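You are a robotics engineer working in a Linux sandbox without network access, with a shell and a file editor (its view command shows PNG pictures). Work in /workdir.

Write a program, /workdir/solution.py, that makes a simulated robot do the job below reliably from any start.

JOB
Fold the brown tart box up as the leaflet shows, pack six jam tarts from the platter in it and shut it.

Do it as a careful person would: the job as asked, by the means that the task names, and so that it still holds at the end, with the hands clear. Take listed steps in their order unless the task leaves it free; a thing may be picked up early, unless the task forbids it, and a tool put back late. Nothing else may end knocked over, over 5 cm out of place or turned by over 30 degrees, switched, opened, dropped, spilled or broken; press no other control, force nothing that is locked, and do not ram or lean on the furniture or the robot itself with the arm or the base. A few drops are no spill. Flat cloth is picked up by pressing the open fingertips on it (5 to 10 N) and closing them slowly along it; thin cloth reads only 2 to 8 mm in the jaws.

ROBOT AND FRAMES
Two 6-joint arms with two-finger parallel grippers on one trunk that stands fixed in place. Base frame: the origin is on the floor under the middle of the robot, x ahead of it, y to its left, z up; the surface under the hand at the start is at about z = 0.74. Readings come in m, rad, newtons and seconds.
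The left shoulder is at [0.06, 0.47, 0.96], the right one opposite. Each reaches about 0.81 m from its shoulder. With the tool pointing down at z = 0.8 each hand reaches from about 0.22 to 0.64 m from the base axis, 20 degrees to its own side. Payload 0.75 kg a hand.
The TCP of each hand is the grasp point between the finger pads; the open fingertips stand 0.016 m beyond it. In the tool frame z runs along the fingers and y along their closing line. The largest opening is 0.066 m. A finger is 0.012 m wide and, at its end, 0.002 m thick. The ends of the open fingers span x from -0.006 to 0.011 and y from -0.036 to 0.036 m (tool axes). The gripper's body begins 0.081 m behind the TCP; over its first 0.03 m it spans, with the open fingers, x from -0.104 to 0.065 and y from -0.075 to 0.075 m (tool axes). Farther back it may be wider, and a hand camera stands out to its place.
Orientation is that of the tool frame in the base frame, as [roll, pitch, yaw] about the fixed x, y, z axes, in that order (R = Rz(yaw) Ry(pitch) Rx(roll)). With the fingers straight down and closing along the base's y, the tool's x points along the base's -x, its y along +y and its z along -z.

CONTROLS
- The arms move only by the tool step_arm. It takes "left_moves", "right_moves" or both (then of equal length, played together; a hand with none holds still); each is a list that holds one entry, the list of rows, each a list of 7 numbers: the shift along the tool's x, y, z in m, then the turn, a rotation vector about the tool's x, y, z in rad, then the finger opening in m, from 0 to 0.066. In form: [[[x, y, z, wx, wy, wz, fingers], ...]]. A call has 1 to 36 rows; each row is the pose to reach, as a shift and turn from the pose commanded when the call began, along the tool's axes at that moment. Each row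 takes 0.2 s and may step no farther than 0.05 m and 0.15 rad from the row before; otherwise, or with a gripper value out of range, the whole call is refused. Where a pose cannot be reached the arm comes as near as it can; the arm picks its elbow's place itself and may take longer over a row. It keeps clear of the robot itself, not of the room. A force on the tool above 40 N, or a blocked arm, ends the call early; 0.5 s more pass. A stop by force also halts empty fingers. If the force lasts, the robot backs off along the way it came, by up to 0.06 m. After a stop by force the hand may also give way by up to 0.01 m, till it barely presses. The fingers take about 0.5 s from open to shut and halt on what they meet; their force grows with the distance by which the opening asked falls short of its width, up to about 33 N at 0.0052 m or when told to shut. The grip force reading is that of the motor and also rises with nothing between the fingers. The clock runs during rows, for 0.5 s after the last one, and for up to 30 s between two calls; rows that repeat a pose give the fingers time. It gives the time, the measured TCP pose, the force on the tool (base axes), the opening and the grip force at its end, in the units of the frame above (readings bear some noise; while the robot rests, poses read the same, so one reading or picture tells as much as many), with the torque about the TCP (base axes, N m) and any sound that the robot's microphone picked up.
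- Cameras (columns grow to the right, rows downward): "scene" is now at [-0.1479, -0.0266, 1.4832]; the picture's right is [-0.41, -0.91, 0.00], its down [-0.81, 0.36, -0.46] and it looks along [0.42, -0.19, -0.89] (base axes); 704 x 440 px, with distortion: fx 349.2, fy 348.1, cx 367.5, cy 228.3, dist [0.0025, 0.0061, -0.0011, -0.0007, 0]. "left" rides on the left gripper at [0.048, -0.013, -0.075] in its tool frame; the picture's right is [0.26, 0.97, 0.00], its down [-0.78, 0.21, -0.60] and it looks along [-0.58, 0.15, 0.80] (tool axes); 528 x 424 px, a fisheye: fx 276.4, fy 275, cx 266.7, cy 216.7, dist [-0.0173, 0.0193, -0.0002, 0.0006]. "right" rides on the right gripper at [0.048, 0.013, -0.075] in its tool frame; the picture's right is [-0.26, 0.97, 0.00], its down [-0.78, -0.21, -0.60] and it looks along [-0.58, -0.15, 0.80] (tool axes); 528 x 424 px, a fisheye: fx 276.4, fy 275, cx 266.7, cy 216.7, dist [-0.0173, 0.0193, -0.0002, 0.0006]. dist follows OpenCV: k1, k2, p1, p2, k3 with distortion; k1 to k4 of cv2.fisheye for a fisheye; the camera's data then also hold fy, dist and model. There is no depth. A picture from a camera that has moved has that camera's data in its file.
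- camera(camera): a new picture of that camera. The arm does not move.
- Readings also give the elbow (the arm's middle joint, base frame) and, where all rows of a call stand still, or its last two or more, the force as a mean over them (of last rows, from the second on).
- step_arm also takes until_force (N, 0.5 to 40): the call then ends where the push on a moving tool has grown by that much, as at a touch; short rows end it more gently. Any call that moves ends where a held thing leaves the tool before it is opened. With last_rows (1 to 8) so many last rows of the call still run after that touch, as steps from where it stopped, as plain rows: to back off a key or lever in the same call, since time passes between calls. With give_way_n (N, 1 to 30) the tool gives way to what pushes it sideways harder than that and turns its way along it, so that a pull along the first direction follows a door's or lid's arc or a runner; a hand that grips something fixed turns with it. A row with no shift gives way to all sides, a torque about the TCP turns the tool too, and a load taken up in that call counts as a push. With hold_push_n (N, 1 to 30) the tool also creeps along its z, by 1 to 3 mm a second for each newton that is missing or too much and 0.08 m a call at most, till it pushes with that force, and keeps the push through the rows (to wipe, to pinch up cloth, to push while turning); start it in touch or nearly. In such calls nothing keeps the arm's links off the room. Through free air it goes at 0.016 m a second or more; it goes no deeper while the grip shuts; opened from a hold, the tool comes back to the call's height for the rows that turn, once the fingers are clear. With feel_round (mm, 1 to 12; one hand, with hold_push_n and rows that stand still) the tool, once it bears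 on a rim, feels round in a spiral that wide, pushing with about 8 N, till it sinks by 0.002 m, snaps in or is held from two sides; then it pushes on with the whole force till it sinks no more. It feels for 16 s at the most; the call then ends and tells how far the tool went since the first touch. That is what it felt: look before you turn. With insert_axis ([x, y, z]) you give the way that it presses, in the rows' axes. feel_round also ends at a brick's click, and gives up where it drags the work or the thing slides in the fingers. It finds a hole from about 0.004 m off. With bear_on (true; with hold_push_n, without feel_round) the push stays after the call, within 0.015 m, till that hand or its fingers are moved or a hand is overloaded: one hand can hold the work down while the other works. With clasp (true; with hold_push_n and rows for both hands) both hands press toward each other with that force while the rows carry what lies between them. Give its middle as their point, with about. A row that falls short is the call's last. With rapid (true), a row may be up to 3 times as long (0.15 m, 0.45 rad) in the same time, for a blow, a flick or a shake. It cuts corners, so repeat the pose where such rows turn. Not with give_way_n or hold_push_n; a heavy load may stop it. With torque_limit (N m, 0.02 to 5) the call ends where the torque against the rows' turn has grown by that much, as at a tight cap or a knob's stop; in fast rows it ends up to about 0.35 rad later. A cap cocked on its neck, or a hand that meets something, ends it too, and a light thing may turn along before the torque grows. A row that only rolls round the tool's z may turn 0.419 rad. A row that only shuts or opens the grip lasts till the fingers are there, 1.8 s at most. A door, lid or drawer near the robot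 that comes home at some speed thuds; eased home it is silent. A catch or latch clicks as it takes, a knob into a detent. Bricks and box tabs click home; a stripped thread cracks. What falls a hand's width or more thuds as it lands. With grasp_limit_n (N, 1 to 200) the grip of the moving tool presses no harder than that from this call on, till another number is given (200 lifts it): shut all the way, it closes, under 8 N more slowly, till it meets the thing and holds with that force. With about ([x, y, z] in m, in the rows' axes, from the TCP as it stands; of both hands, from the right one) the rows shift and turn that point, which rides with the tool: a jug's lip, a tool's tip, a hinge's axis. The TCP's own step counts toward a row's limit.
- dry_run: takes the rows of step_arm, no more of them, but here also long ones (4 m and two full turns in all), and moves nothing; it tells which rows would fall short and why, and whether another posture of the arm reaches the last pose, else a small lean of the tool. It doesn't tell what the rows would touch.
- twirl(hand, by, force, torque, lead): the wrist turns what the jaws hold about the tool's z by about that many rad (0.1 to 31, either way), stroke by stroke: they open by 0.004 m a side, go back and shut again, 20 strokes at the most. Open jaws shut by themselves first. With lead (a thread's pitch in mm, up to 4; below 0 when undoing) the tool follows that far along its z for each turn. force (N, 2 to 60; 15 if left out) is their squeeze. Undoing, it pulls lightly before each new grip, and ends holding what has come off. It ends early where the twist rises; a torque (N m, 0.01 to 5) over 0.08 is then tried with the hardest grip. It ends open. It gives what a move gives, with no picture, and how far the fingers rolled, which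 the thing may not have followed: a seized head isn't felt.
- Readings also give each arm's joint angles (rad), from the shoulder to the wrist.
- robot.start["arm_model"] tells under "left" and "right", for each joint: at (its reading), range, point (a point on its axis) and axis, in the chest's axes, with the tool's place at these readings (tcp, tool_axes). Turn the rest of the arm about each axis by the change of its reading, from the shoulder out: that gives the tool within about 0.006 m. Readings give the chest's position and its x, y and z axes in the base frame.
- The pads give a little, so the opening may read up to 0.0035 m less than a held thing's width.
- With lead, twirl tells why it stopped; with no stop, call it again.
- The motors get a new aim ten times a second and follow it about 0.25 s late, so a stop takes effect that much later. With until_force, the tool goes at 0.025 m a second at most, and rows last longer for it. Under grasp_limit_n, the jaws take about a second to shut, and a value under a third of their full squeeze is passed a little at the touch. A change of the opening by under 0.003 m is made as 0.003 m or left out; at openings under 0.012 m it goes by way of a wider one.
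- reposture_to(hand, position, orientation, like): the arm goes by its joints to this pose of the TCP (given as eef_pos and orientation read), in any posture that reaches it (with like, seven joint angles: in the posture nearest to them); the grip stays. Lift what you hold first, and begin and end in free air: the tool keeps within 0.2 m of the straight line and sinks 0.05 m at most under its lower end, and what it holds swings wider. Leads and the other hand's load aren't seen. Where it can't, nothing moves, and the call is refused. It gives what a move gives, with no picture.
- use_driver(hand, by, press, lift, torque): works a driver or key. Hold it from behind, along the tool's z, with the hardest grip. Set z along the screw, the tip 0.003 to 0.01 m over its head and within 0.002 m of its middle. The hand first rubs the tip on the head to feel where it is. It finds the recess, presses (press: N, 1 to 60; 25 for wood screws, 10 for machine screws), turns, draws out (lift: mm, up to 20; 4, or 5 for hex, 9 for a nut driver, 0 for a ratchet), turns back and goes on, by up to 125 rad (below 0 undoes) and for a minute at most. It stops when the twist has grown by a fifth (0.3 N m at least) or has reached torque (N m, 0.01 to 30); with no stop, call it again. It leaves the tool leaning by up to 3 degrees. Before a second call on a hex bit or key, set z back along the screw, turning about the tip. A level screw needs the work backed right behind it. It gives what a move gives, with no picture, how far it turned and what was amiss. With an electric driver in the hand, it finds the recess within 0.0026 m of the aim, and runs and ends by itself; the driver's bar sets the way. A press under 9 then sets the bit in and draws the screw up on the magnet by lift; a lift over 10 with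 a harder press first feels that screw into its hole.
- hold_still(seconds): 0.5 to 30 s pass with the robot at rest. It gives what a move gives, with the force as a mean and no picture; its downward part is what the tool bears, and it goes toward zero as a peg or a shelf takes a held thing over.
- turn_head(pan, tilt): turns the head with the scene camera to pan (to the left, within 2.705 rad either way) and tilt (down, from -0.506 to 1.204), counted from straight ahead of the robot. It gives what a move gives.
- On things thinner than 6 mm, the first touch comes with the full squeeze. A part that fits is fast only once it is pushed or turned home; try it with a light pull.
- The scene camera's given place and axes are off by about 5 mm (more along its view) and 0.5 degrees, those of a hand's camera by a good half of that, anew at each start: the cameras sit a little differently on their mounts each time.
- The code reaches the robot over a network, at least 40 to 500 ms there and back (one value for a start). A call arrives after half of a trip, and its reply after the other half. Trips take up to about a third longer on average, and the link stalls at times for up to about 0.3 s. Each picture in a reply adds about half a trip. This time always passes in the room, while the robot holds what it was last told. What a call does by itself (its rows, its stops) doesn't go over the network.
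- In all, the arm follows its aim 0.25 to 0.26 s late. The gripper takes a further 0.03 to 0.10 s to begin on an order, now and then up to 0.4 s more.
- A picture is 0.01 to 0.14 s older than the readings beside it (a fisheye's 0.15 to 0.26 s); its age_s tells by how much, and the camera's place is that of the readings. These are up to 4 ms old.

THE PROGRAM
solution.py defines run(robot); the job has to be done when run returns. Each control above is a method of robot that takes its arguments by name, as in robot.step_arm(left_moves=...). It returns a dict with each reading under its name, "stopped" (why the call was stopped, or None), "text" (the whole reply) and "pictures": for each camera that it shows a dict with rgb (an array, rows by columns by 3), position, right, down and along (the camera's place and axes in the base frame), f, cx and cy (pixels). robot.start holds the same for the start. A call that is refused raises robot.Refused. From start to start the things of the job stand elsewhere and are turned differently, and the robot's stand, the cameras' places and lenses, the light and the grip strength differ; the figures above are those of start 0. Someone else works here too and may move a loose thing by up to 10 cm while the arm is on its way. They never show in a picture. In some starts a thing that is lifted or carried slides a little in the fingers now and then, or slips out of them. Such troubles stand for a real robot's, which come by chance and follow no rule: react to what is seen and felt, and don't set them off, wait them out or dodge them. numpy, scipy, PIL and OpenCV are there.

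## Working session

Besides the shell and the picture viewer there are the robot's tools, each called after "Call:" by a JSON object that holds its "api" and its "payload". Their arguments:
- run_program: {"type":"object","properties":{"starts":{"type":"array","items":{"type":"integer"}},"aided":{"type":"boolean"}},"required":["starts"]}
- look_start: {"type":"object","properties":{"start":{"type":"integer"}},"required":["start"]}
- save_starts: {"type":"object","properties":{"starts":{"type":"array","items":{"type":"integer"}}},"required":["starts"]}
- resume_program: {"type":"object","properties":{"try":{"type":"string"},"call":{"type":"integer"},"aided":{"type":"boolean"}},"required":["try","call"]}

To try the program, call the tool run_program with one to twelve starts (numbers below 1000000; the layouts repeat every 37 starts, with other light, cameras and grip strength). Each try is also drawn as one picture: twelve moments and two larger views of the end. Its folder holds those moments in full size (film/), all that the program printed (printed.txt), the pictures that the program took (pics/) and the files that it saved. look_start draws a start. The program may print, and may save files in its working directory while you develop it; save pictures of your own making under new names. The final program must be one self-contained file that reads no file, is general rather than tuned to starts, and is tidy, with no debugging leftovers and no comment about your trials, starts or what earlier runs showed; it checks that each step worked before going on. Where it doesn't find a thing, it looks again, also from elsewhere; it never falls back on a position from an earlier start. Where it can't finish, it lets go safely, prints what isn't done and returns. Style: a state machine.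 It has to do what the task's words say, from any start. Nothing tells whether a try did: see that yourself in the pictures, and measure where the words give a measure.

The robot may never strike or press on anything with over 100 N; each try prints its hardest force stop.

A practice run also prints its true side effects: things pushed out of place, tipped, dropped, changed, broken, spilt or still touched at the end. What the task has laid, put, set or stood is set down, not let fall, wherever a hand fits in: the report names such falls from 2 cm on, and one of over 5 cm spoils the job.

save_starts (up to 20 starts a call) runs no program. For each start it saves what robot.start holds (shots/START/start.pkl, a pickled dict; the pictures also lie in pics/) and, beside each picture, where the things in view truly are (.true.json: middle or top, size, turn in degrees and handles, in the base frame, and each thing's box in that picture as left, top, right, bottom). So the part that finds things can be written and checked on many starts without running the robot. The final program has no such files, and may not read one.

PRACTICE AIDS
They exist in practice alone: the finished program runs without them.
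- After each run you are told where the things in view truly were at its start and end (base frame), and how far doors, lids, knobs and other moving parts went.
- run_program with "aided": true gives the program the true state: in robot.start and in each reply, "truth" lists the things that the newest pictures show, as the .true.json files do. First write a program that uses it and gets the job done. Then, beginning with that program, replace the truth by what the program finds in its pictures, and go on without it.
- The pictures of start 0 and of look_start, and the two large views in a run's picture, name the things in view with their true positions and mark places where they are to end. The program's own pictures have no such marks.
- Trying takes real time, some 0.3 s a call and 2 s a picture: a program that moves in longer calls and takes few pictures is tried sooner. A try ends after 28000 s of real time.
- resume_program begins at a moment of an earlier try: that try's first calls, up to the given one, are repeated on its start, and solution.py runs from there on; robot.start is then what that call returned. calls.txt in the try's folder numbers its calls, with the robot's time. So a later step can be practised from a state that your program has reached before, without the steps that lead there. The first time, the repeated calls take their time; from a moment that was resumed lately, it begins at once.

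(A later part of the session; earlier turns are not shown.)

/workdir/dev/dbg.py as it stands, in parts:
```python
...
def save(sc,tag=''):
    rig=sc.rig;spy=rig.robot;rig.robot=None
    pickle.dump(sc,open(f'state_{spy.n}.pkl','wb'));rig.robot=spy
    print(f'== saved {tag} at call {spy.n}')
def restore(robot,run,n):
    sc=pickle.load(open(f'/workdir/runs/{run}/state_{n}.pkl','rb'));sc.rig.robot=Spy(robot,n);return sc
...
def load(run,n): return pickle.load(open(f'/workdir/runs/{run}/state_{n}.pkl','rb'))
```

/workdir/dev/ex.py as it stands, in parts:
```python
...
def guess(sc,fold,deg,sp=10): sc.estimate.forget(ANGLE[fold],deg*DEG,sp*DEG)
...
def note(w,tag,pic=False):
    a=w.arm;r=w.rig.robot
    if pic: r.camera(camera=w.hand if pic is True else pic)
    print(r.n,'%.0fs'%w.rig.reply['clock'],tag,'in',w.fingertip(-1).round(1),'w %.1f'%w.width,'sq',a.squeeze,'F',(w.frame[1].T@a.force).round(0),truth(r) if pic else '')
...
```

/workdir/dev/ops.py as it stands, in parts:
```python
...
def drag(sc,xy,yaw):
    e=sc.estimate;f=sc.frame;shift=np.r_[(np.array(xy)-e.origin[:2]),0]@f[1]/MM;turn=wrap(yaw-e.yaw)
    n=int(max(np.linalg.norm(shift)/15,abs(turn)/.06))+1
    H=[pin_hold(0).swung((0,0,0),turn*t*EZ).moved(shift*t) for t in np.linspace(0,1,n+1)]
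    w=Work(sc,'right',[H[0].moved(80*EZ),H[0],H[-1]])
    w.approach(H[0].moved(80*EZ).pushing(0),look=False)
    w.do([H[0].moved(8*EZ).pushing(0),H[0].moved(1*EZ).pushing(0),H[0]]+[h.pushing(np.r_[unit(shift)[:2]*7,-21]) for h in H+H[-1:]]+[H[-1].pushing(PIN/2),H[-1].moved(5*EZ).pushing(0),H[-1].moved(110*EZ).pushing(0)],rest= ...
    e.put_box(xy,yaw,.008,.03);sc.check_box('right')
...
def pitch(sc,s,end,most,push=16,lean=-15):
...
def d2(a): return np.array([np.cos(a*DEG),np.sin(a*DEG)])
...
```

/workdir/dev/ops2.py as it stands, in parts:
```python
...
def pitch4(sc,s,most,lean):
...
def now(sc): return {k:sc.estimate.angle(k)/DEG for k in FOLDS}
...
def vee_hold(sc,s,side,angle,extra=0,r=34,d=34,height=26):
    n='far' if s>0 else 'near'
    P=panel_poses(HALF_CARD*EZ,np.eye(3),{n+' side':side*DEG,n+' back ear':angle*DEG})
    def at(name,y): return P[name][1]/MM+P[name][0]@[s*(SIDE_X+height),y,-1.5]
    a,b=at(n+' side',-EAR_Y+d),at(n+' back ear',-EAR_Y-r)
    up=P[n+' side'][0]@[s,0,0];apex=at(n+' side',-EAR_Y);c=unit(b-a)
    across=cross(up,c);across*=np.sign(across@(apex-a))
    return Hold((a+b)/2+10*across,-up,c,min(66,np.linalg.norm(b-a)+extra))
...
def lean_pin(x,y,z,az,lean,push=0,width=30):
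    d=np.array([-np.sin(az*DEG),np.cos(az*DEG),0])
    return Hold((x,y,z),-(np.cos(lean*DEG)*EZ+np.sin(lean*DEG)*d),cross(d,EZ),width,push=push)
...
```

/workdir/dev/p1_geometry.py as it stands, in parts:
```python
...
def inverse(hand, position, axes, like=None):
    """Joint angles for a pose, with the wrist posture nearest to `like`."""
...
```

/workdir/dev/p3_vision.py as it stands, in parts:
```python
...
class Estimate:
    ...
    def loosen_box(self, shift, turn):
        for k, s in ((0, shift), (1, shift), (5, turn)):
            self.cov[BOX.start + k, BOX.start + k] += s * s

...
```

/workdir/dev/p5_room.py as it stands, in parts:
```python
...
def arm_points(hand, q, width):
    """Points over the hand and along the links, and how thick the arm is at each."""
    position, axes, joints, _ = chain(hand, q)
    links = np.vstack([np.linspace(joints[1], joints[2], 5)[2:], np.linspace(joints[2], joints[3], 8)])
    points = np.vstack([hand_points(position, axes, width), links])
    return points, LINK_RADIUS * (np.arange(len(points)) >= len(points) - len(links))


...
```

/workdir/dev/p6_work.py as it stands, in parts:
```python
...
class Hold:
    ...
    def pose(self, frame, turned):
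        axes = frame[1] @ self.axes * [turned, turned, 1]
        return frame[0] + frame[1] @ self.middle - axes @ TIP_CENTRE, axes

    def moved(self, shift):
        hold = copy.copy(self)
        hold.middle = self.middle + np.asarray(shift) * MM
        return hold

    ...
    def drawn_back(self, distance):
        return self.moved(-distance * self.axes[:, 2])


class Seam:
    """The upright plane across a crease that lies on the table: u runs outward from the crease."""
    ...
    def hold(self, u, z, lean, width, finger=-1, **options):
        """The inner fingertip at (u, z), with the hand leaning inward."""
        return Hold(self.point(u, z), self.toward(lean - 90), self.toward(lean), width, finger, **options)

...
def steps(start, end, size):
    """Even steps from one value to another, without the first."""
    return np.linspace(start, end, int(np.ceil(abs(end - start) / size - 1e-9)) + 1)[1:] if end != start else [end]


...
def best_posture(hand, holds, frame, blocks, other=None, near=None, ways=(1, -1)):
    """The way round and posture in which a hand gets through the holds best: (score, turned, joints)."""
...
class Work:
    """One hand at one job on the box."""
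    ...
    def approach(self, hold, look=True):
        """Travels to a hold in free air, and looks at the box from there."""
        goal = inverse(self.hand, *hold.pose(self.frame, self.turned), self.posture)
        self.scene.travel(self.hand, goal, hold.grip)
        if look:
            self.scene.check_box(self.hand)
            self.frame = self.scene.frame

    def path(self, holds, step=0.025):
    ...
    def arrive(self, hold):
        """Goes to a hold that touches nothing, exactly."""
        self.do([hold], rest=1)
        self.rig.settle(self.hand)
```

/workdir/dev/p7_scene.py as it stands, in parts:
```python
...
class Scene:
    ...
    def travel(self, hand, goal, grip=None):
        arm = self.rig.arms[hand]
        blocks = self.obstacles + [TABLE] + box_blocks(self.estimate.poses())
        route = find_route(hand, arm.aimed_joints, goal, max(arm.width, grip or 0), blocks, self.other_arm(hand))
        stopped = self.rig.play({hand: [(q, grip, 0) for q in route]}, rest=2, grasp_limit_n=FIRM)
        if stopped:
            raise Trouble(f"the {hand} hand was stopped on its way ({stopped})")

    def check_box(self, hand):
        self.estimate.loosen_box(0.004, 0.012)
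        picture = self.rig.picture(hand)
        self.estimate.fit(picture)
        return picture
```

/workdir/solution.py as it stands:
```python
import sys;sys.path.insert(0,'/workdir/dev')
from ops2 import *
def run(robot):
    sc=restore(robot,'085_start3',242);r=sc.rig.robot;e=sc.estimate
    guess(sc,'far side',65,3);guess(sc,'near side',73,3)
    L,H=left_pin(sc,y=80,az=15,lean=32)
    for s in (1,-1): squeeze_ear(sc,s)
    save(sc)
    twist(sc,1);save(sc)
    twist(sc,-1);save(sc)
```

```bash
cd /workdir && cut -c1-330 runs/088_start3/printed.txt | head -19
```

```text
244 389s pin in [-44.6  74.8   9.7] w 30.0 sq 0.1 F [-2.  3. 23.] 
   look 246 0.72 [ 413.35 -188.04] -3.4 {'front': 16.1, 'top': 3.0, 'inner': 63.6, 'back': 26.8, 'lid': -0.5, 'far side': 65.7, 'far front ear': 66.8, 'far back ear': 77.9, 'near side': 70.0, 'near front ear': 65.5, 'near back ear': 76.4} | front=13.0 near front ear=33.5 top=1.0 far back ear=79.7 inner=68.2 near side=72.9 far si
252 398s in in [124.  -67.3  34.2] w 66.0 sq 0.0 F [14.  2. 20.] far back ear=79.7 front=13.0 near front ear=33.4 top=1.0 inner=68.2 far side=53.2 near side=72.7 back=27.1 box=[0.408, -0.19] -4.0 tilt 0
254 401s 115 in [116.8 -72.   35.7] w 38.2 sq 2.3 F [ 7. -1. 15.] far back ear=116.0 front=13.0 near front ear=34.0 top=1.0 inner=68.2 far side=55.5 near side=72.3 far front ear=66.9 box=[0.405, -0.191] -5.0 tilt 0
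256 405s most in [114.5 -73.2  36.3] w 14.0 sq 2.8 F [ 5. -0. 12.] far back ear=160.3 front=13.0 near front ear=34.2 top=1.0 inner=68.1 far side=55.9 near side=72.2 far front ear=66.9 box=[0.405, -0.191] -5.0 tilt 0
   look 258 0.66 [ 410.08 -189.32] -5.2 {'front': 16.1, 'top': 3.0, 'inner': 63.6, 'back': 26.7, 'lid': -0.3, 'far side': 63.0, 'far front ear': 66.8, 'far back ear': 87.7, 'near side': 69.2, 'near front ear': 65.5, 'near back ear': 76.4} | front=13.0 near front ear=34.3 top=1.0 far back ear=88.8 inner=68.1 near side=72.0 far si
   look 260 0.78 [ 408.48 -187.92] -5.1 {'front': 16.3, 'top': 3.2, 'inner': 63.1, 'back': 26.7, 'lid': -0.4, 'far side': 62.7, 'far front ear': 66.8, 'far back ear': 87.7, 'near side': 69.2, 'near front ear': 65.5, 'near back ear': 76.4} | front=13.0 near front ear=34.4 top=1.0 near back ear=76.8 inner=68.1 near side=72.0 far f
   ! 262 step_arm ['stopped in row 2 (right hand): the force on the tool passed its limit at 46 N (the readings are from after the stop); the commanded pose is now the measured one']
263 416s in in [-113.7  -66.4   31. ] w 65.8 sq 0.1 F [-3. -1.  7.] near back ear=76.8 front=12.3 near front ear=33.9 top=1.0 inner=68.1 near side=74.5 back=27.0 far front ear=66.9 box=[0.405, -0.191] -5.0 tilt 0
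265 419s 115 in [-105.9  -70.8   31. ] w 37.2 sq 0.0 F [-5. -4. 14.] near back ear=118.1 front=10.2 near front ear=34.5 top=1.0 inner=68.1 near side=73.3 back=26.8 far front ear=66.9 box=[0.41, -0.189] -3.0 tilt 0
267 422s most in [-103.8  -74.2   28.7] w 13.2 sq 0.3 F [1. 0. 1.] near back ear=169.1 front=10.2 near front ear=41.1 top=1.0 near side=61.3 inner=68.1 far front ear=66.9 back=26.5 box=[0.415, -0.187] -1.0 tilt 0
   look 269 0.80 [ 416.68 -182.26] -1.7 {'front': 16.4, 'top': 3.4, 'inner': 62.7, 'back': 26.8, 'lid': -0.4, 'far side': 62.7, 'far front ear': 66.8, 'far back ear': 87.7, 'near side': 69.2, 'near front ear': 65.5, 'near back ear': 88.0} | front=10.2 near front ear=43.3 top=1.0 near back ear=91.8 inner=68.1 near side=61.1 far f
== saved  at call 269
   look 271 0.51 [ 415.53 -195.02] -1.3 {'front': 16.5, 'top': 3.4, 'inner': 62.5, 'back': 26.7, 'lid': -0.4, 'far side': 62.5, 'far front ear': 66.8, 'far back ear': 87.7, 'near side': 69.2, 'near front ear': 65.5, 'near back ear': 88.0} | front=10.2 near front ear=43.3 top=1.0 inner=68.1 near side=61.1 far front ear=66.9 box=[
277 438s open in [ 119.1 -295.    81.9] w 27.8 sq 0.1 F [-5.  2.  0.] front=10.2 near front ear=43.4 top=1.0 inner=68.1 near side=61.1 far front ear=66.9 box=[0.414, -0.186] -2.0 tilt 0
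279 440s grip in [ 119.  -289.5   93.3] w 1.8 sq 33.6 F [-2.  1.  1.] front=10.2 near front ear=43.4 top=1.0 inner=68.1 near side=61.1 far front ear=66.9 box=[0.414, -0.186] -2.0 tilt 0
281 442s {'back': 45} in [ 118.9 -250.   148.6] w 1.8 sq 33.1 F [ 5. -1. -1.] front=10.2 near front ear=47.0 top=1.0 inner=68.1 far wing=-0.3 near side=61.1 far front ear=66.9 box=[0.412, -0.184] -1.0 tilt 0
   ! 282 step_arm ['stopped in row 7 (right hand): the held thing left the tool; the commanded pose is now the measured one']
283 445s {'far wing': 70} in [ 112.8 -236.7  164.5] w 0.0 sq 26.4 F [-1.  0. -0.] front=10.4 near front ear=51.7 top=1.0 inner=68.1 near side=61.1 far wing=3.4 far front ear=66.8 box=[0.409, -0.179] -2.0 tilt 0
```

```bash
cd /workdir && cat >> dev/ops2.py <<'E'
def tip_pin(x,y,z,az,lean,push=0,width=8):
    d=np.array([-np.sin(az*DEG),np.cos(az*DEG),0])
    return Hold((x,y,z),-(np.cos(lean*DEG)*EZ+np.sin(lean*DEG)*d),d,width,finger=1,push=push)
def left_pin(sc,x=0,y=80,az=5,lean=24,z=3.5,ways=(1,-1)):
    H=lambda zz,p=0: tip_pin(x,y,zz,az,lean,p)
    L=Work(sc,'left',[H(z).drawn_back(80),H(z)],ways)
    L.approach(H(z).drawn_back(80),look=False);L.do([H(z+12),H(z+2)]+[H(z,PIN)]*3,rest=1);note(L,'pin')
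    return L,H
def vee(s,a,extra=0): return vee_hold(None,s,88,a,extra)
def squeeze_ear(sc,s,most=165):
    n='far' if s>0 else 'near';e=sc.estimate
    def entry():
        A=now(sc);return vee(s,A[n+' back ear'],6).moved((s*(43.5*np.cos(A[n+' side']*DEG)+7),-8,0)),A[n+' back ear']
    first,a0=entry()
    w=Work(sc,'right',[first.drawn_back(55),first,vee(s,a0),vee(s,120),vee(s,most)])
    w.approach(first.drawn_back(55));first,a0=entry();w.arrive(first);note(w,'in',True)
    w.do([first.moved((-s*10,0,0))]+[vee(s,a,-2) for a in steps(a0,115,5)],rest=1);note(w,'115',True)
    w.do([vee(s,a,np.interp(a,(140,most),(-2,0))) for a in steps(115,most,5)],rest=2);note(w,'most',True)
    w.do([vee(s,a) for a in steps(most,85,8)]+[first,first.drawn_back(55)],rest=1)
    guess(sc,n+' back ear',88,5);guess(sc,n+' side',now(sc)[n+' side'],4);sc.check_box('right')
E
cat > /tmp/t.py <<'E'
import sys;sys.path.insert(0,'/workdir/dev')
from ops2 import *
sc=load('085_start3',242)
for lean in (16,20,24):
 for way in (1,-1):
  H=lambda zz,p=0: tip_pin(0,80,zz,5,lean,p)
  b=best_posture('left',[H(3.5).drawn_back(80),H(3.5)],sc.frame,sc.obstacles,None,sc.rig.arms['left'].aimed_joints,(way,));print(lean,b)
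  if b is None: continue
  q=inverse('left',*H(3.5).pose(sc.frame,b[1]),b[2])
  other=arm_points('left',q,.008)
  for s in (1,-1): print('   ',best_posture('right',[vee(s,76,6).moved((s*22,-8,55)),vee(s,76),vee(s,120),vee(s,165)],sc.frame,sc.obstacles,other))
E
python /tmp/t.py; grep -l "compass_hold\|C((" runs/*/solution.py; cat runs/078_start3/solution.py runs/079_start3/solution.py runs/080_start3/solution.py runs/081_start3/solution.py
```

```text
16 None
16 None
20 None
20 None
24 None
24 None
runs/073_start3/solution.py
runs/074_start3/solution.py
runs/075_start3/solution.py
runs/078_start3/solution.py
runs/079_start3/solution.py
import sys;sys.path.insert(0,'/workdir/dev')
from ops import *
def run(robot):
    sc=restore(robot,'077_start3',268);r=sc.rig.robot;e=sc.estimate
    k=(1.5,11,0,9.8,0,5)
    w=Work(sc,'left',[C(k)])
    R=Work.__new__(Work);R.scene,R.rig,R.hand,R.arm,R.frame=sc,sc.rig,'right',sc.rig.arms['right'],sc.frame
    R.turned=1 if (R.arm.pose[1][:,1]@R.frame[1]@top_hold(45).axes[:,1])>0 else -1
    for wd in (13,18,24):
        w.do([C((1.5,11,0,wd,0,0))]*3,rest=2);note(w,'open %d'%wd,'right')
    R.do([top_hold(45,42,u=-3)]*3,rest=2);note(R,'push',True)
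    R.do([top_hold(45,50,u=-3)]*3,rest=2);note(R,'push',True)
    sc.rig.take(r.hold_still(seconds=4));note(R,'wait',True)
    w.do([C((1.5,11,0,wd,0,0)) for wd in (20,16,13,10)]+[C(k,1)]*3,8,rest=2);note(w,'close','right');save(sc)
import sys;sys.path.insert(0,'/workdir/dev')
from ops import *
def run(robot):
    sc=restore(robot,'077_start3',268);r=sc.rig.robot;e=sc.estimate
    k=(1.5,11,0,9.8,0,5)
    w=attach(sc,'left',C(k));R=attach(sc,'right',top_hold(45))
    for wd in (13,18,24):
        w.do([C((1.5,11,0,wd,0,0))]*3,rest=2);note(w,'open %d'%wd,'right')
    R.do([top_hold(45,42,u=-3)]*3,rest=2);note(R,'push',True)
    R.do([top_hold(45,50,u=-3)]*3,rest=2);note(R,'push',True)
    sc.rig.take(r.hold_still(seconds=4));note(R,'wait',True)
    w.do([C((1.5,11,0,wd,0,0)) for wd in (20,16,13,10)]+[C(k,1)]*3,8,rest=2);note(w,'close','right');save(sc)
import sys;sys.path.insert(0,'/workdir/dev')
from ops import *
def run(robot):
    sc=restore(robot,'079_start3',282);r=sc.rig.robot;e=sc.estimate
    k=(1.5,11,0,9.8,0,0)
    w=attach(sc,'left',C(k));R=attach(sc,'right',top_hold(45))
    R.do([top_hold(45,25,u=-3),top_hold(50,0,u=-3),top_hold(57,0,u=-3)],rest=2);note(R,'relax',True)
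    w.do([C(k,1)]*5,8,rest=2);note(w,'close','right');save(sc)
    w.do([C(k,1)]*3,rest=2);note(w,'firm','right')
    w.do([C(k,1)]*3,6,rest=2);note(w,'light','right')
    for p in (0,20,35,45):
        R.do([top_hold(45,p,u=-3)]*3,rest=2);note(R,'push',True)
    w.do([C(k,1)]*3,rest=2);note(w,'firm','right');save(sc)
    R.do([top_hold(45,25,u=-3),top_hold(50,0,u=-3),top_hold(110,0,u=-3)],rest=2);note(R,'up',True)
    w.do([straddle((-14,12),0,22,-1)]*3,rest=2);note(w,'open',True);save(sc)
import sys;sys.path.insert(0,'/workdir/dev')
from ops import *
def run(robot):
    sc=restore(robot,'080_start3',304);r=sc.rig.robot;e=sc.estimate
    k=(1.5,11,0,9.8,0,0)
    w=attach(sc,'left',C(k))
    w.do([straddle((-14,100),0,22,-1)],rest=2);note(w,'free',True)
    for n,a in (('front',90),('top',75),('inner',104)): guess(sc,n,a,2)
    sc.travel('left',HOME['left'],OPEN)
    def H(z,p=0): return top_hold(z,p,x=10,u=-4,lean=6,side=0,twist=90)
    R=Work(sc,'right',[H(110),H(45)])
    R.approach(H(110));R.arrive(H(56));note(R,'above',True)
    for p in (0,20,35,45,52):
        R.do([H(45,p)]*3,rest=2);note(R,'push',True);print(sc.rig.reply['text'][-300:] if p==52 else '')
    sc.rig.take(r.hold_still(seconds=4));note(R,'wait',True)
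    R.do([H(45,25),H(50),H(110)],rest=2);note(R,'up',True)
    sc.rig.take(r.hold_still(seconds=20));note(R,'wait',True);save(sc)
```

```bash
cd /workdir && cat >> dev/ops2.py <<'E'
def left_pin(sc,x=10,y=93,az=28,lean=28,z=3.5,ways=(1,-1)):
    H=lambda zz,p=0: lean_pin(x,y,zz,az,lean,p,10)
    L=Work(sc,'left',[H(z).drawn_back(80),H(z)],ways)
    L.approach(H(z).drawn_back(80),look=False);L.do([H(z).drawn_back(14),H(z+2)]+[H(z,PIN)]*3,rest=1);note(L,'pin')
    return L,H
E
cat > /tmp/t.py <<'E'
import sys;sys.path.insert(0,'/workdir/dev')
from ops2 import *
sc=load('085_start3',242)
for lean in (28,):
 for way in (1,-1):
  H=lambda zz,p=0: lean_pin(10,93,zz,28,lean,p,10)
  b=best_posture('left',[H(3.5).drawn_back(80),H(3.5)],sc.frame,sc.obstacles,None,sc.rig.arms['left'].aimed_joints,(way,));print(lean,b)
  if b is None: continue
  q=inverse('left',*H(3.5).pose(sc.frame,b[1]),b[2])
  other=arm_points('left',q,.008)
  for s in (1,-1): print('   ',best_posture('right',[vee(s,76,6).moved((s*22,-8,55)),vee(s,76),vee(s,120),vee(s,165)],sc.frame,sc.obstacles,other))
E
python /tmp/t.py; for n in 072 073 074 075 076 077; do echo "#### $n"; tail -n +4 runs/${n}_start3/solution.py; done; for n in 073 074 075 077 079 080 081; do echo "#### $n"; cut -c1-200 runs/${n}_start3/printed.txt | sed 's/near front ear=/nfe=/; s/far front ear=/ffe=/; s/ box=.*//; s/ back ear=/be=/g'; done
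```

```text
28 (np.float64(0.2979107679460888), 1, array([ 0.96,  0.82,  1.13,  0.13,  0.71, -0.26]))
    (np.float64(0.6481317738804417), -1, array([0.36, 0.64, 1.36, 0.02, 1.17, 1.07]))
    (np.float64(0.5691911308160942), -1, array([ 0.7 ,  0.1 ,  2.26, -0.03,  0.75,  0.12]))
28 (np.float64(0.18480686496865953), -1, array([0.96, 0.8 , 1.19, 0.14, 0.67, 2.88]))
    (np.float64(0.6481317738804417), -1, array([0.36, 0.64, 1.36, 0.02, 1.17, 1.07]))
    (np.float64(0.6456927380394206), -1, array([ 0.7 ,  0.1 ,  2.26, -0.03,  0.75,  0.12]))
#### 072
    sc=restore(robot,'071_start3',243)
    K=[(8,38,40,40,2,1),(8,20,40,38,3,6),(4.5,15,36,33,2,7),(1.5,14,28,23.4,0,6),(1.5,14,14,14,0,6),(1.5,14,2,9.8,0,6)]
    w=Work(sc,'left',[C(k) for k in K])
    w.do([C(K[0])]+[C(k) for k in mix(K[0],K[1],5)],rest=1);note(w,'B',True)
    w.do([C(k) for k in mix(K[1],K[2],4)],rest=1);note(w,'C',True)
    w.do([C(k) for k in mix(K[2],K[3],4)],rest=1);note(w,'D',True)
    w.do([C(K[3],1)]*3,rest=1);note(w,'Dsq',True)
    w.do([C(k,1) for k in mix(K[3],K[4],4)],rest=1);note(w,'E',True)
    w.do([C(k,1) for k in mix(K[4],K[5],4)],rest=1);note(w,'F',True);save(sc)
    w.do([straddle((-18,14),2,30,-1)]*3,rest=2);note(w,'open',True)
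    w.do([straddle((-18,110),6,30,-1)],rest=2);note(w,'free',True)
#### 073
    sc=restore(robot,'071_start3',243);r=sc.rig.robot
    K=[(8,38,40,40,2,1),(12,24,40,44,0,3)]
    w=Work(sc,'left',[C(k) for k in K])
    w.do([C(K[0])]+[C(k) for k in mix(K[0],K[1],5)],rest=1);note(w,'B',True);note(w,'B','scene')
    for i in range(2):
        sc.rig.take(r.hold_still(seconds=4));note(w,'wait','scene')
    k=(12,20,40,44,0,8)
    w.do([C(k)],rest=1);note(w,'more','scene')
    for i in range(2):
        sc.rig.take(r.hold_still(seconds=4));note(w,'wait','scene')
    for i in range(2):
        w.do([C((18,20,40,44,0,8))]*2+[C((8,20,40,44,0,8))]*2+[C((18,20,40,44,0,8))]*2+[C((12,20,40,44,0,8))]*2,rest=1);note(w,'wiggle','scene')
    note(w,'x',True)
#### 074
    sc=restore(robot,'071_start3',243);r=sc.rig.robot
    K=[(8,38,40,40,2,1),(12,22,40,44,0,5)]
    w=Work(sc,'left',[C(k) for k in K])
    w.do([C(K[0])]+[C(k) for k in mix(K[0],K[1],5)],rest=1);note(w,'B',True)
    for i in range(3):
        w.do(([C((18,20,40,44,0,8))]*2+[C((8,20,40,44,0,8))]*2)*2+[C((12,20,40,44,0,8))]*2,rest=1);note(w,'wiggle','scene')
    K=[(12,20,40,44,0,8),(9,14,25,36,0,7),(6,13,10,27,0,7),(1.5,12,2,9.8,0,5)]
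    w.do([C(k) for k in mix(K[0],K[1],8)],rest=2);note(w,'C',True)
    w.do([C(k) for k in mix(K[1],K[2],8)],rest=2);note(w,'D',True)
    w.do([C(k) for k in mix(K[2],K[3],8)]+[C(K[3],1)]*3,rest=2);note(w,'E',True);save(sc)
    w.do([C(K[3],1)]*10,rest=2);note(w,'E2',True)
    w.do([straddle((-18,14),2,30,-1)]*3,rest=2);note(w,'open',True)
    w.do([straddle((-18,110),6,30,-1)],rest=2);note(w,'free',True)
#### 075
    sc=restore(robot,'071_start3',243);r=sc.rig.robot
    K=[(8,38,40,40,2,1),(12,22,40,44,0,5)]
    w=Work(sc,'left',[C(k) for k in K])
    w.do([C(K[0])]+[C(k) for k in mix(K[0],K[1],5)]+([C((18,20,40,44,0,8))]*2+[C((8,20,40,44,0,8))]*2)*5+[C((12,20,40,44,0,8))]*2,rest=1);note(w,'wiggle',True)
    K=[(12,20,40,44,0,8),(7,12,30,36,0,7),(1.5,11,28,24,0,5),(1.5,11,14,16,0,5),(1.5,11,0,9.8,0,5)]
    w.do([C(k) for k in mix(K[0],K[1],8)],rest=2);note(w,'C',True);save(sc)
    w.do([C(k) for k in mix(K[1],K[2],4)]+[C(K[2],1)]*2,rest=1);note(w,'D',True)
    w.do([C(k,1) for k in mix(K[2],K[3],4)],rest=1);note(w,'E',True)
    w.do([C(k,1) for k in mix(K[3],K[4],4)],rest=2);note(w,'F',True);save(sc)
    w.do([straddle((-12,14),2,18,-1)]*3,rest=2);note(w,'open',True)
    w.do([straddle((-12,110),6,18,-1)],rest=2);note(w,'free',True);save(sc)
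#### 076
    sc=restore(robot,'075_start3',253);r=sc.rig.robot;e=sc.estimate
    k=(1.5,11,0,9.8,0,5)
    w=Work(sc,'left',[C(k)])
    op=wall_hold(-SIDE_X-6,-35,14,18,32);up=wall_hold(-SIDE_X,-35,14,18,3,grip=0)
    R=Work(sc,'right',[op.drawn_back(70),op,up]);let_side_go(R,up,op)
    for n,a in (('front',90),('top',57),('inner',123),('near side',88),('far side',88),('near front ear',90),('far front ear',90)): guess(sc,n,a,2)
    R=Work(sc,'right',[top_hold(110),top_hold(44)])
    R.approach(top_hold(110));R.arrive(top_hold(55));note(R,'above',True)
    w.do([C(k,1)]*3,5,rest=1);note(w,'light',True)
    for p in (15,25,34):
        R.do([top_hold(47,p)]*3,rest=2);note(R,'push %d'%p,True)
    save(sc)
    R.do([top_hold(47,10),top_hold(55),top_hold(110)],rest=1);note(R,'up',True)
    w.do([straddle((-12,14),2,18,-1)]*3,rest=2);note(w,'open',True)
    w.do([straddle((-12,110),6,18,-1)],rest=2);note(w,'free',True);save(sc)
#### 077
    sc=restore(robot,'075_start3',253);r=sc.rig.robot;e=sc.estimate
    k=(1.5,11,0,9.8,0,5)
    w=Work(sc,'left',[C(k)])
    op=wall_hold(-SIDE_X-6,-35,14,18,32);up=wall_hold(-SIDE_X,-35,14,18,3,grip=0)
    R=Work(sc,'right',[op.drawn_back(70),op,up]);let_side_go(R,up,op)
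    for n,a in (('front',90),('top',57),('inner',123),('near side',88),('far side',88),('near front ear',90),('far front ear',90)): guess(sc,n,a,2)
    R=Work(sc,'right',[top_hold(110),top_hold(44)])
    R.approach(top_hold(110));R.arrive(top_hold(58));note(R,'above',True)
    w.do([C(k,1)]*3,5,rest=1);note(w,'light',True)
    for p in (0,12,22,32):
        R.do([top_hold(45,p)]*3,rest=2);note(R,'push %d'%p,True)
    save(sc)
    R.do([top_hold(47,10),top_hold(55),top_hold(110)],rest=1);note(R,'up',True)
    w.do([straddle((-20,14),2,32,-1)]*3,rest=2);note(w,'open',True)
    w.do([straddle((-20,110),6,32,-1)],rest=2);note(w,'free',True);save(sc)
#### 073
245 379s B in [-53.   76.4  61.2] w 43.7 sq 2.3 F [-2. -0. 10.] nfe=89.0 near side=89.7 top=2.7 inner=83.8 front=80.8 nearbe=61.8 farbe=68.2
246 379s B in [-53.   76.4  61.2] w 43.7 sq 2.3 F [-2. -0. 10.] nfe=89.0 near side=89.7 top=2.7 inner=84.6 front=80.7 nearbe=61.8 farbe=68.2 far side=73.6
248 385s wait in [-52.7  77.6  57.4] w 43.5 sq 2.4 F [-0. -2.  7.] nfe=88.8 near side=89.7 top=3.6 inner=91.5 front=78.9 nearbe=61.8 farbe=68.2 far side=76.0
250 390s wait in [-52.8  78.3  55.6] w 43.5 sq 2.2 F [ 0. -2.  6.] nfe=88.8 near side=89.7 top=4.0 inner=94.8 front=77.9 nearbe=61.8 farbe=68.2 far side=77.2
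252 391s more in [-52.7  78.1  52.8] w 43.7 sq 3.5 F [-2. -1.  9.] nfe=88.8 near side=89.6 top=4.3 inner=98.9 front=78.3 nearbe=61.8 farbe=68.2 far side=78.9
254 396s wait in [-53.   78.1  50.2] w 43.7 sq 3.6 F [-1. -1.  8.] nfe=88.8 near side=89.6 top=4.8 inner=102.7 front=78.1 nearbe=61.8 farbe=68.2 far side=80.9
256 401s wait in [-52.9  78.9  49.1] w 43.5 sq 2.8 F [ 0. -2.  6.] nfe=88.7 near side=89.6 top=5.0 inner=105.1 front=77.8 nearbe=61.8 farbe=68.2 far side=82.2
258 404s wiggle in [-57.   80.9  43.6] w 43.0 sq 1.4 F [-3.  4.  6.] nfe=89.2 near side=89.5 top=6.4 front=84.3 inner=113.2 nearbe=61.8 farbe=68.2 far side=84.4
260 407s wiggle in [-57.3  80.8  42.7] w 43.0 sq 0.8 F [-3.  4.  5.] nfe=89.2 near side=89.5 top=6.6 front=84.5 inner=114.7 nearbe=61.8 farbe=68.2 far side=84.9
261 407s x in [-57.3  80.8  42.7] w 43.0 sq 0.8 F [-3.  4.  5.] nfe=89.2 near side=89.5 top=6.6 front=84.5 inner=114.8 nearbe=61.8 farbe=68.2 far side=84.9
#### 074
245 379s B in [-53.   75.7  60.6] w 44.0 sq 3.3 F [-1.  0. 12.] nfe=89.0 near side=89.7 top=2.8 inner=84.0 front=81.8 nearbe=61.8 farbe=68.2
247 383s wiggle in [-54.   77.6  54.5] w 43.2 sq 1.8 F [ 2. -3.  5.] nfe=89.1 near side=89.7 top=3.8 inner=95.3 front=82.2 nearbe=61.8 farbe=68.2 far side=77.7
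249 386s wiggle in [-53.8  80.5  46.2] w 43.2 sq 1.6 F [ 3. -5.  1.] nfe=88.9 near side=89.7 top=6.2 inner=109.2 front=80.5 nearbe=61.8 farbe=68.2 far side=84.0
251 389s wiggle in [-54.6  80.9  44.4] w 43.0 sq 0.9 F [ 3. -5.  1.] nfe=89.1 near side=89.6 top=6.7 front=82.3 inner=111.9 nearbe=61.8 farbe=68.2 far side=84.7
253 392s C in [-54.9  77.3  26.6] w 35.5 sq 1.8 F [-2.  3.  5.] nfe=89.6 near side=89.6 front=90.1 inner=133.5 top=9.1 nearbe=61.8 farbe=68.2 far side=87.2
255 395s D in [-56.   75.7  19.2] w 27.2 sq 1.9 F [-2.  2.  6.] nfe=90.0 near side=89.6 inner=134.7 front=90.6 top=13.8 nearbe=61.8 farbe=68.2 far side=87.7
257 399s E in [-55.9  92.6  12.7] w 8.3 sq 32.7 F [-3.  6.  8.] nfe=89.9 near side=90.0 inner=123.1 front=90.7 top=55.9 farbe=68.2 far side=88.9
== saved  at call 257
259 403s E2 in [-55.8  92.7  12.4] w 8.0 sq 32.5 F [-3.  5.  8.] nfe=89.9 near side=90.0 inner=121.5 front=90.6 top=57.8 farbe=68.2 far side=88.9
261 405s open in [-56.7  81.2  11.5] w 30.5 sq 1.9 F [ 4. -8. -3.] nfe=89.5 near side=89.8 front=89.2 inner=117.3 top=45.1 farbe=68.2 far side=88.3
263 407s free in [-53.3  82.8 108.9] w 30.0 sq 0.1 F [ 1. -2. -2.] near side=89.5 nearbe=61.8 inner=77.9 nfe=86.8 top=30.0 front=51.8 farbe=68.2
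#### 075
245 384s wiggle in [-54.8  79.5  45.6] w 43.2 sq 1.5 F [ 3. -6.  1.] nfe=89.2 near side=89.7 top=6.7 front=83.7 inner=108.1 nearbe=61.8 farbe=68.2
247 387s C in [-54.4  75.9  28.3] w 35.5 sq 2.4 F [-2.  2.  5.] nfe=89.8 near side=89.7 front=90.3 inner=129.8 top=9.3 nearbe=61.8 far side=85.8
== saved  at call 247
249 390s D in [-54.5  83.   22. ] w 20.5 sq 29.3 F [-4.  7. 10.] nfe=89.8 near side=89.6 front=90.3 inner=127.8 top=31.2 nearbe=61.8 far side=86.9
251 392s E in [-52.5  88.6  17.4] w 13.0 sq 29.0 F [-3.  4.  9.] nfe=90.0 near side=89.7 front=90.6 inner=124.9 top=47.5 nearbe=61.8 farbe=68.2
253 394s F in [-51.6  92.6  15.4] w 8.0 sq 29.5 F [-3.  6.  9.] nfe=89.9 near side=89.9 inner=121.7 front=90.7 top=57.5 farbe=68.2 far side=87.7
== saved  at call 253
255 396s open in [-56.8  87.8  10.5] w 18.5 sq 1.6 F [  4. -10.  -3.] nfe=89.9 near side=89.8 front=90.5 inner=122.4 top=49.8 farbe=68.2 far side=87.6
257 399s free in [-54.4  88.7 109.4] w 18.0 sq 0.0 F [ 1. -1. -2.] near side=89.3 nearbe=61.8 inner=74.3 nfe=86.6 top=27.2 front=51.6 farbe=68.2
== saved  at call 257
#### 077
   look 256 0.67 [ 405.61 -188.33] -4.3 {'front': 91.0, 'top': 57.9, 'inner': 124.2, 'far side': 89.2, 'far front ear': 90.0, 'far back ear': 66.9, 'near side': 87.9, 'near front ear': 90.0, 'near bac
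258 403s above in [82.1 92.8 55.3] w 16.8 sq 0.1 F [0. 2. 2.] nfe=89.9 ffe=89.9 inner=120.5 front=90.6 top=58.8 far side=87.7 near side=89.8 farbe=68.2
260 405s light in [-51.7  92.1  14.9] w 8.8 sq 6.8 F [-1.  3.  7.] nfe=90.0 ffe=90.0 inner=119.8 front=90.6 top=59.5 far side=87.7 near side=89.8 farbe=68.2
262 407s push 0 in [85.  91.6 47.7] w 16.5 sq 0.0 F [-0. -0.  6.] nfe=90.0 ffe=90.0 inner=119.3 front=90.6 top=60.1 far side=87.7 near side=89.8 farbe=68.2
264 409s push 12 in [85.3 91.2 47.3] w 16.3 sq 0.0 F [-3. -3. 10.] nfe=90.0 ffe=90.0 inner=118.8 front=90.6 top=60.7 far side=87.7 near side=89.8 farbe=68.2
266 411s push 22 in [85.9 89.4 43.6] w 17.3 sq 1.8 F [-1. -2. 12.] nfe=89.9 ffe=90.0 inner=117.9 front=90.5 top=61.6 far side=87.8 near side=89.6 farbe=68.2
268 413s push 32 in [86.1 89.2 43.4] w 17.5 sq 2.8 F [-2. -3. 19.] nfe=89.9 ffe=89.9 inner=117.1 front=90.4 top=62.4 far side=87.8 near side=89.6 farbe=68.2
== saved  at call 268
270 415s up in [ 84.2  90.4 108.8] w 16.8 sq 0.0 F [ 0. -0. -2.] nfe=89.8 inner=116.7 front=90.4 top=62.9 ffe=89.8 near side=89.5 far side=87.8 nearbe=61.8
272 417s open in [-54.8  82.4   9.8] w 32.3 sq 1.5 F [ 3. -8. -0.] nfe=89.3 inner=100.7 front=87.3 top=44.9 near side=86.6 ffe=89.3 far side=86.7 nearbe=61.8 farbe=6
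274 420s free in [-52.3  81.2 110.5] w 31.5 sq 3.0 F [ 2. -5. -2.] nfe=89.3 ffe=89.3 inner=105.6 front=87.7 top=41.5 near side=86.7 far side=86.7 farbe=68.2
== saved  at call 274
#### 079
270 415s open 13 in [-54.1  90.7   8.8] w 13.0 sq 0.5 F [-3.  6.  1.] nfe=89.6 ffe=89.6 inner=105.8 front=90.0 top=69.3 far side=88.1 near side=88.1 farbe=68.2
272 417s open 18 in [-53.5  86.1   7.9] w 18.0 sq 1.0 F [-3.  8.  1.] nfe=89.6 ffe=89.6 inner=99.0 front=89.9 top=69.7 far side=88.1 near side=88.1 farbe=68.2
274 419s open 24 in [-53.7  80.    7.9] w 24.3 sq 0.1 F [-3.  7.  1.] nfe=89.6 ffe=89.6 inner=90.9 front=89.8 top=69.9 far side=88.1 near side=88.1 farbe=68.2
276 421s push in [86.4 88.9 42.1] w 18.0 sq 3.1 F [-4. -5. 24.] nfe=89.5 ffe=89.5 inner=86.2 front=89.7 top=74.4 far side=88.4 near side=88.4 farbe=68.2
278 423s push in [86.2 89.1 40.8] w 18.0 sq 4.6 F [-4. -4. 27.] nfe=89.5 ffe=89.5 inner=74.8 front=88.9 top=87.0 far side=88.9 near side=88.9 farbe=68.2
280 428s wait in [86.2 89.4 40.6] w 18.0 sq 3.7 F [-3. -4. 27.] nfe=89.5 ffe=89.5 inner=72.0 front=88.4 top=89.3 far side=89.0 near side=89.0 farbe=68.2
282 431s close in [-54.7  85.8   7.9] w 23.2 sq 5.8 F [  5. -10.   0.] nfe=89.5 ffe=89.5 inner=72.2 front=88.4 top=89.2 far side=89.0 near side=89.0 farbe=68.2
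== saved  at call 282
#### 080
284 433s relax in [85.5 91.5 56.2] w 16.8 sq 0.1 F [ 1.  0. -2.] nfe=89.7 ffe=89.7 inner=99.7 front=89.1 top=72.3 far side=87.9 near side=87.9 farbe=68.2
286 436s close in [-53.5  96.1   8.2] w 8.5 sq 16.7 F [ 2. -5. -2.] nfe=89.6 ffe=89.6 front=90.0 inner=110.4 top=69.7 far side=88.1 near side=88.1 farbe=68.2
== saved  at call 286
288 438s firm in [-53.3  96.1   8.5] w 8.5 sq 15.9 F [ 3. -7. -2.] nfe=89.6 ffe=89.6 front=90.0 inner=110.5 top=69.5 far side=88.1 near side=88.1 farbe=68.2
290 440s light in [-53.6  96.1   8.9] w 8.5 sq 16.6 F [ 3. -7. -2.] nfe=89.6 ffe=89.6 front=90.0 inner=110.6 top=69.5 near side=88.1 far side=88.1 farbe=68.2
292 442s push in [85.1 93.6 48.8] w 16.8 sq 0.1 F [-1. -2.  6.] nfe=89.6 ffe=89.6 front=90.0 inner=110.5 top=69.5 far side=88.1 near side=88.1 farbe=68.2
294 444s push in [85.2 93.8 48.8] w 16.0 sq 0.1 F [-3. -2. 16.] nfe=89.6 ffe=89.6 front=90.0 inner=110.4 top=69.7 far side=88.1 near side=88.1 farbe=68.2
296 446s push in [85.4 93.8 49. ] w 15.8 sq 0.0 F [-4. -3. 22.] nfe=89.6 ffe=89.6 front=90.0 inner=109.5 top=70.6 far side=88.2 near side=88.2 farbe=68.2
298 448s push in [85.5 93.8 48.8] w 15.5 sq 0.0 F [-1. -0. 29.] nfe=89.6 ffe=89.6 front=89.9 inner=107.3 top=73.0 far side=88.3 near side=88.3 farbe=68.2
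300 450s firm in [-53.2  96.5   9.4] w 8.8 sq 16.6 F [ 2. -4. -3.] nfe=89.6 ffe=89.6 front=89.9 inner=105.0 top=75.4 far side=88.4 near side=88.4 farbe=68.2
== saved  at call 300
302 452s up in [ 85.4  94.1 111.2] w 16.8 sq 0.0 F [-0. -0. -2.] nfe=89.6 front=89.8 inner=104.5 top=75.8 ffe=89.6 near side=88.5 far side=88.5 nearbe=61.8
304 454s open in [-53.   90.6  10.2] w 21.7 sq 0.1 F [ 0. -2. -1.] nfe=89.5 inner=104.2 front=89.6 top=74.5 near side=88.3 ffe=89.5 far side=88.3 nearbe=61.8
== saved  at call 304
#### 081
306 456s free in [-52.   90.1  97.6] w 21.7 sq 0.1 F [-0.  0. -2.] top=74.5 nfe=89.5 inner=104.2 front=89.6 ffe=89.5 near side=88.3 far side=88.3 farbe=68.2
   look 309 0.76 [ 403.38 -187.4 ] -5.2 {'front': 89.4, 'top': 75.4, 'inner': 104.4, 'far side': 89.1, 'far front ear': 90.0, 'far back ear': 66.9, 'near side': 88.6, 'near front ear': 90.0, 'near bac
311 466s above in [18.7 97.  56. ] w 16.8 sq 0.0 F [0. 0. 1.] top=74.5 inner=104.2 front=89.6 nfe=89.5 far side=88.3 near side=88.3 farbe=68.2 nearbe=61.8
313 468s push in [19.2 97.4 48.4] w 17.0 sq 1.0 F [-1. -2.  8.] top=75.4 inner=103.3 front=89.5 nfe=89.5 far side=88.4 near side=88.3 farbe=68.2 nearbe=61.8

   ! 314 step_arm ['heard: click, click']
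315 470s push in [19.1 97.1 48.2] w 16.8 sq 0.1 F [-2. -4. 14.] top=80.9 inner=98.0 front=89.4 nfe=89.5 far side=88.6 near side=88.6 farbe=68.2 nearbe=61.8

317 472s push in [19.4 97.2 48.1] w 17.0 sq 1.2 F [ 0. -1. 24.] top=81.7 inner=97.3 front=89.4 nfe=89.5 far side=88.6 near side=88.6 farbe=68.2 nearbe=61.8

319 474s push in [19.3 97.1 47.9] w 17.0 sq 0.1 F [ 0. -1. 25.] top=83.7 inner=95.7 front=89.4 nfe=89.5 far side=88.7 near side=88.7 farbe=68.2 nearbe=61.8

321 476s push in [19.  96.4 46.8] w 16.8 sq 0.1 F [-2. -3. 29.] top=90.4 inner=90.2 front=89.8 nfe=89.9 far side=89.1 near side=89.1 farbe=68.2 nearbe=61.8
 [0.785, 0.717, 0.0, 1.363, 0.04, 1.004, 2.452]
right_elbow: [0.2309, -0.299, 1.1467]
right joints allow a turn about the tool's z of: [0.524, -5.411]
chest position: [-0.0005, 0.0002, 0.96]
chest axes: [[1.0, 0.0, 0.0004], [0.0, 1.0, -0.0001], [-0.0004, 0.0001, 1.0]]
head pan, tilt: [-0.171, 0.923]
323 482s wait in [19.  96.2 46.6] w 16.8 sq 0.1 F [-2. -3. 29.] top=91.4 inner=89.2 front=90.0 nfe=90.0 far side=89.3 near side=89.3 farbe=68.2 nearbe=61.8
325 484s up in [ 20.   97.9 111.3] w 16.8 sq 0.0 F [ 0.  0. -2.] top=89.9 inner=89.2 front=89.3 nfe=89.5 far side=89.3 near side=89.3 farbe=68.2 nearbe=61.8
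327 505s wait in [ 21.7  99.9 117. ] w 16.8 sq 0.0 F [ 0.  0. -1.] top=89.9 inner=89.2 front=89.3 nfe=89.5 far side=89.3 near side=89.3 farbe=68.2 nearbe=61.8
== saved  at call 327
```

```bash
cd /workdir && cat >> dev/ops2.py <<'E'
def crease_top(sc,x=-10,out=10,most=50,inset=10):
    seam=Seam(x,FRONT_Y,EY)
    def H(f,lean,w,gap=0,push=0,grip=None):
        p=(43-inset)*d2(f)+(2+gap)*d2(f+90)
        return seam.hold(p[0],p[1]+1.5,lean,w,push=push,grip=grip)
    def first(gap):
        f=now(sc)['front'];rel=(f+out)*DEG
        return H(f,-out,min(66,(48.1+inset)*np.cos(rel)+3*np.sin(rel)+9),gap)
    w=Work(sc,'right',[first(0).drawn_back(55),first(0),H(0,0,13),H(0,most,4)])
    w.approach(first(0).drawn_back(55));f=now(sc)['front'];w.arrive(first(1));note(w,'start',True)
    w0=first(0).width/MM
    w.do([H(f,-out,a) for a in steps(w0,28,6)],rest=1);note(w,'bent',True)
    w.do([H(f*(1-t),-out*(1-t),28-13*t) for t in np.linspace(0,1,6)[1:]]+[H(0,0,15,push=PIN)]*2,rest=1);note(w,'pinned',True)
    w.do([H(0,a,np.interp(a,(0,most),(15,5)),push=PIN) for a in steps(0,most,5)],rest=1);note(w,'most',True)
    w.do([H(0,a,np.interp(a,(0,most),(30,5)),push=PIN) for a in steps(most,0,7)]+[H(0,0,34,push=PIN/2),H(0,0,40,4),H(0,0,40,90)],rest=1)
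    guess(sc,'front',15,5);guess(sc,'top',70,15);guess(sc,'inner',5,12);sc.estimate.loosen_box(.006,.02);sc.check_box('right')
E
tail -n +4 runs/050_start3/solution.py; tail -3 runs/050_start3/printed.txt | cut -c1-400
cat > solution.py <<'E'
import sys;sys.path.insert(0,'/workdir/dev')
from ops2 import *
def run(robot):
    sc=restore(robot,'050_start3',165);r=sc.rig.robot;e=sc.estimate
    drag(sc,(.415,-.195),-3*DEG);save(sc)
    L,H=left_pin(sc,x=0,y=130,az=25,lean=24)
    for s in (1,-1): squeeze_ear(sc,s)
    L.do([H(3.5,PIN/2),H(8),H(3.5).drawn_back(90)],rest=1);sc.travel('left',HOME['left'],OPEN);save(sc)
    pitch(sc,-1,1,62,lean=-6);save(sc)
    pitch4(sc,-1,92,12);save(sc)
    crease_top(sc);save(sc)
E
```

```text
    sc=restore(robot,'049_start3',84)
    raise_side(sc,-1);save(sc)
    for sx,sy in ((-1,-1),(-1,1),(1,1),(1,-1)):
        sweep_ear(sc,sx,sy);save(sc)
163 246s end in [ 64.6 -71.6   3.2] w 8.0 sq 0.3 F [-4. -3. 19.] far back ear=130.1 far side=81.2 near back ear=62.1 far front ear=67.4 near side=72.0 box=[0.428, -0.225] -9.0 tilt 0
   look 165 0.83 [ 433.13 -214.06] -7.7 {'far side': 78.3, 'far front ear': 66.8, 'far back ear': 67.4, 'near side': 70.0, 'near front ear': 64.7, 'near back ear': 62.4} | far back ear=68.7 far side=75.8 near back ear=62.0 near side=72.0 far front ear=67.3 box=[0.431, -0.219] -8.0 tilt 0
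== saved  at call 165
```

Call:
{"api": "resume_program", "payload": {"try": "050_start3", "call": 165, "aided": true}}

```text
start 3: the program crashed; ended at 258 s after 3 calls; force stops 0; side effects: none; picture: runs/089_start3/film.png
truly, at the start (base frame, m): brown tart box middle [0.439, -0.214, 0.742], turned 173.0 degrees; jam tart middle [0.573, 0.11, 0.761], turned 18.0 degrees; brown tart box inside top [0.438, -0.215, 0.743], turned 173.0 degrees; jam tart middle [0.577, 0.196, 0.761], turned 42.0 degrees; jam tart middle [0.566, 0.018, 0.761], turned 32.0 degrees; jam tart middle [0.491, 0.204, 0.761], turned 78.0 degrees; jam tart middle [0.486, 0.11, 0.761], turned 1.0 degrees; jam tart middle [0.483, 0.027, 0.761], turned 43.0 degrees; brown tart box front wall middle [0.454, -0.091, 0.742], turned to -0.1 degrees (shut 90.0, open 0.0); brown tart box right front ear middle [0.338, -0.074, 0.742], turned to 0.0 degrees (shut 90.0, open 0.0); brown tart box wall top middle [0.458, -0.067, 0.742], turned to -0.0 degrees (shut 90.0, open 0.0); brown tart box right side middle [0.321, -0.198, 0.742], turned to 0.0 degrees (shut 90.0, open 0.0); brown tart box inner wall middle [0.461, -0.042, 0.742], turned to -0.0 degrees (shut 90.0, open 0.0); brown tart box left front ear middle [0.572, -0.104, 0.742], turned to 0.0 degrees (shut 90.0, open 0.0); brown tart box left side middle [0.556, -0.229, 0.742], turned to 0.0 degrees (shut 90.0, open 0.0); platter middle [0.529, 0.111, 0.745], turned -3.0 degrees
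truly, at the end (base frame, m): brown tart box middle [0.419, -0.204, 0.742], turned 173.0 degrees; jam tart middle [0.574, 0.114, 0.761], turned 17.0 degrees; brown tart box inside top [0.418, -0.206, 0.743], turned 173.0 degrees; jam tart middle [0.579, 0.2, 0.761], turned 41.0 degrees; jam tart middle [0.565, 0.023, 0.761], turned 31.0 degrees; jam tart middle [0.493, 0.209, 0.761], turned 77.0 degrees; jam tart middle [0.487, 0.116, 0.761], turned 1.0 degrees; jam tart middle [0.483, 0.033, 0.761], turned 43.0 degrees; brown tart box right side middle [0.316, -0.191, 0.762], turned to 72.0 degrees (shut 90.0, open 0.0); brown tart box left side middle [0.52, -0.217, 0.763], turned to 75.8 degrees (shut 90.0, open 0.0); brown tart box right front ear middle [0.354, -0.086, 0.77], turned to 66.6 degrees (shut 90.0, open 0.0); brown tart box left front ear middle [0.509, -0.106, 0.768], turned to 67.2 degrees (shut 90.0, open 0.0); brown tart box right back ear middle [0.323, -0.302, 0.769], turned to 62.0 degrees (shut 90.0, open 0.0); brown tart box front wall middle [0.434, -0.082, 0.742], turned to 0.1 degrees (shut 90.0, open 0.0); brown tart box left back ear middle [0.484, -0.32, 0.768], turned to 68.6 degrees (shut 90.0, open 0.0); brown tart box back wall middle [0.403, -0.326, 0.741], turned to -0.0 degrees (shut 90.0, open 0.0)
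truly, parts that move: brown tart box front wall turns from 90 (shut) to 0 (open) degrees: -0.1 at the start, -0.1 to 0.2 on the way, 0.1 at the end; brown tart box right front ear turns from 90 (shut) to 0 (open) degrees: 0 at the start, -0.9 to 127.2 on the way, 66.6 at the end; brown tart box wall top turns from 90 (shut) to 0 (open) degrees: -0 at the start, -0 to -0 on the way, 0 at the end; brown tart box right side turns from 90 (shut) to 0 (open) degrees: 0 at the start, 0 to 135 on the way, 72 at the end; brown tart box inner wall turns from 90 (shut) to 0 (open) degrees: -0 at the start, -0 to -0 on the way, 0 at the end; brown tart box left front ear turns from 90 (shut) to 0 (open) degrees: 0 at the start, -6.8 to 126.9 on the way, 67.2 at the end; brown tart box left side turns from 90 (shut) to 0 (open) degrees: 0 at the start, -0.1 to 139.4 on the way, 75.8 at the end; brown tart box back wall turns from 90 (shut) to 0 (open) degrees: 0 at the start, 0 to 0.2 on the way, -0 at the end
   look 168 0.67 [ 419.83 -198.13] -6.4 {'far side': 78.2, 'far front ear': 66.6, 'far back ear': 67.3, 'near side': 70.1, 'near front ear': 64.9, 'near back ear': 62.4} | near side=72.0 far side=75.8 near front ear=66.6 far front ear=67.2 near back ear=62.0 far back ear=68.6 box=[0.419, -0.204] -7.0 tilt 0
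== saved  at call 168
Traceback (most recent call last):
  File "solution.py", line 6, in run
    L,H=left_pin(sc,x=0,y=130,az=25,lean=24)
        ~~~~~~~~^^^^^^^^^^^^^^^^^^^^^^^^^^^^
  File "/workdir/dev/ops2.py", line 186, in left_pin
    L=Work(sc,'left',[H(z).drawn_back(80),H(z)],ways)
  File "/workdir/dev/p6_work.py", line 103, in __init__
    raise Trouble(f"the {hand} hand can't work where the box stands")
lib.Trouble: the left hand can't work where the box stands
```

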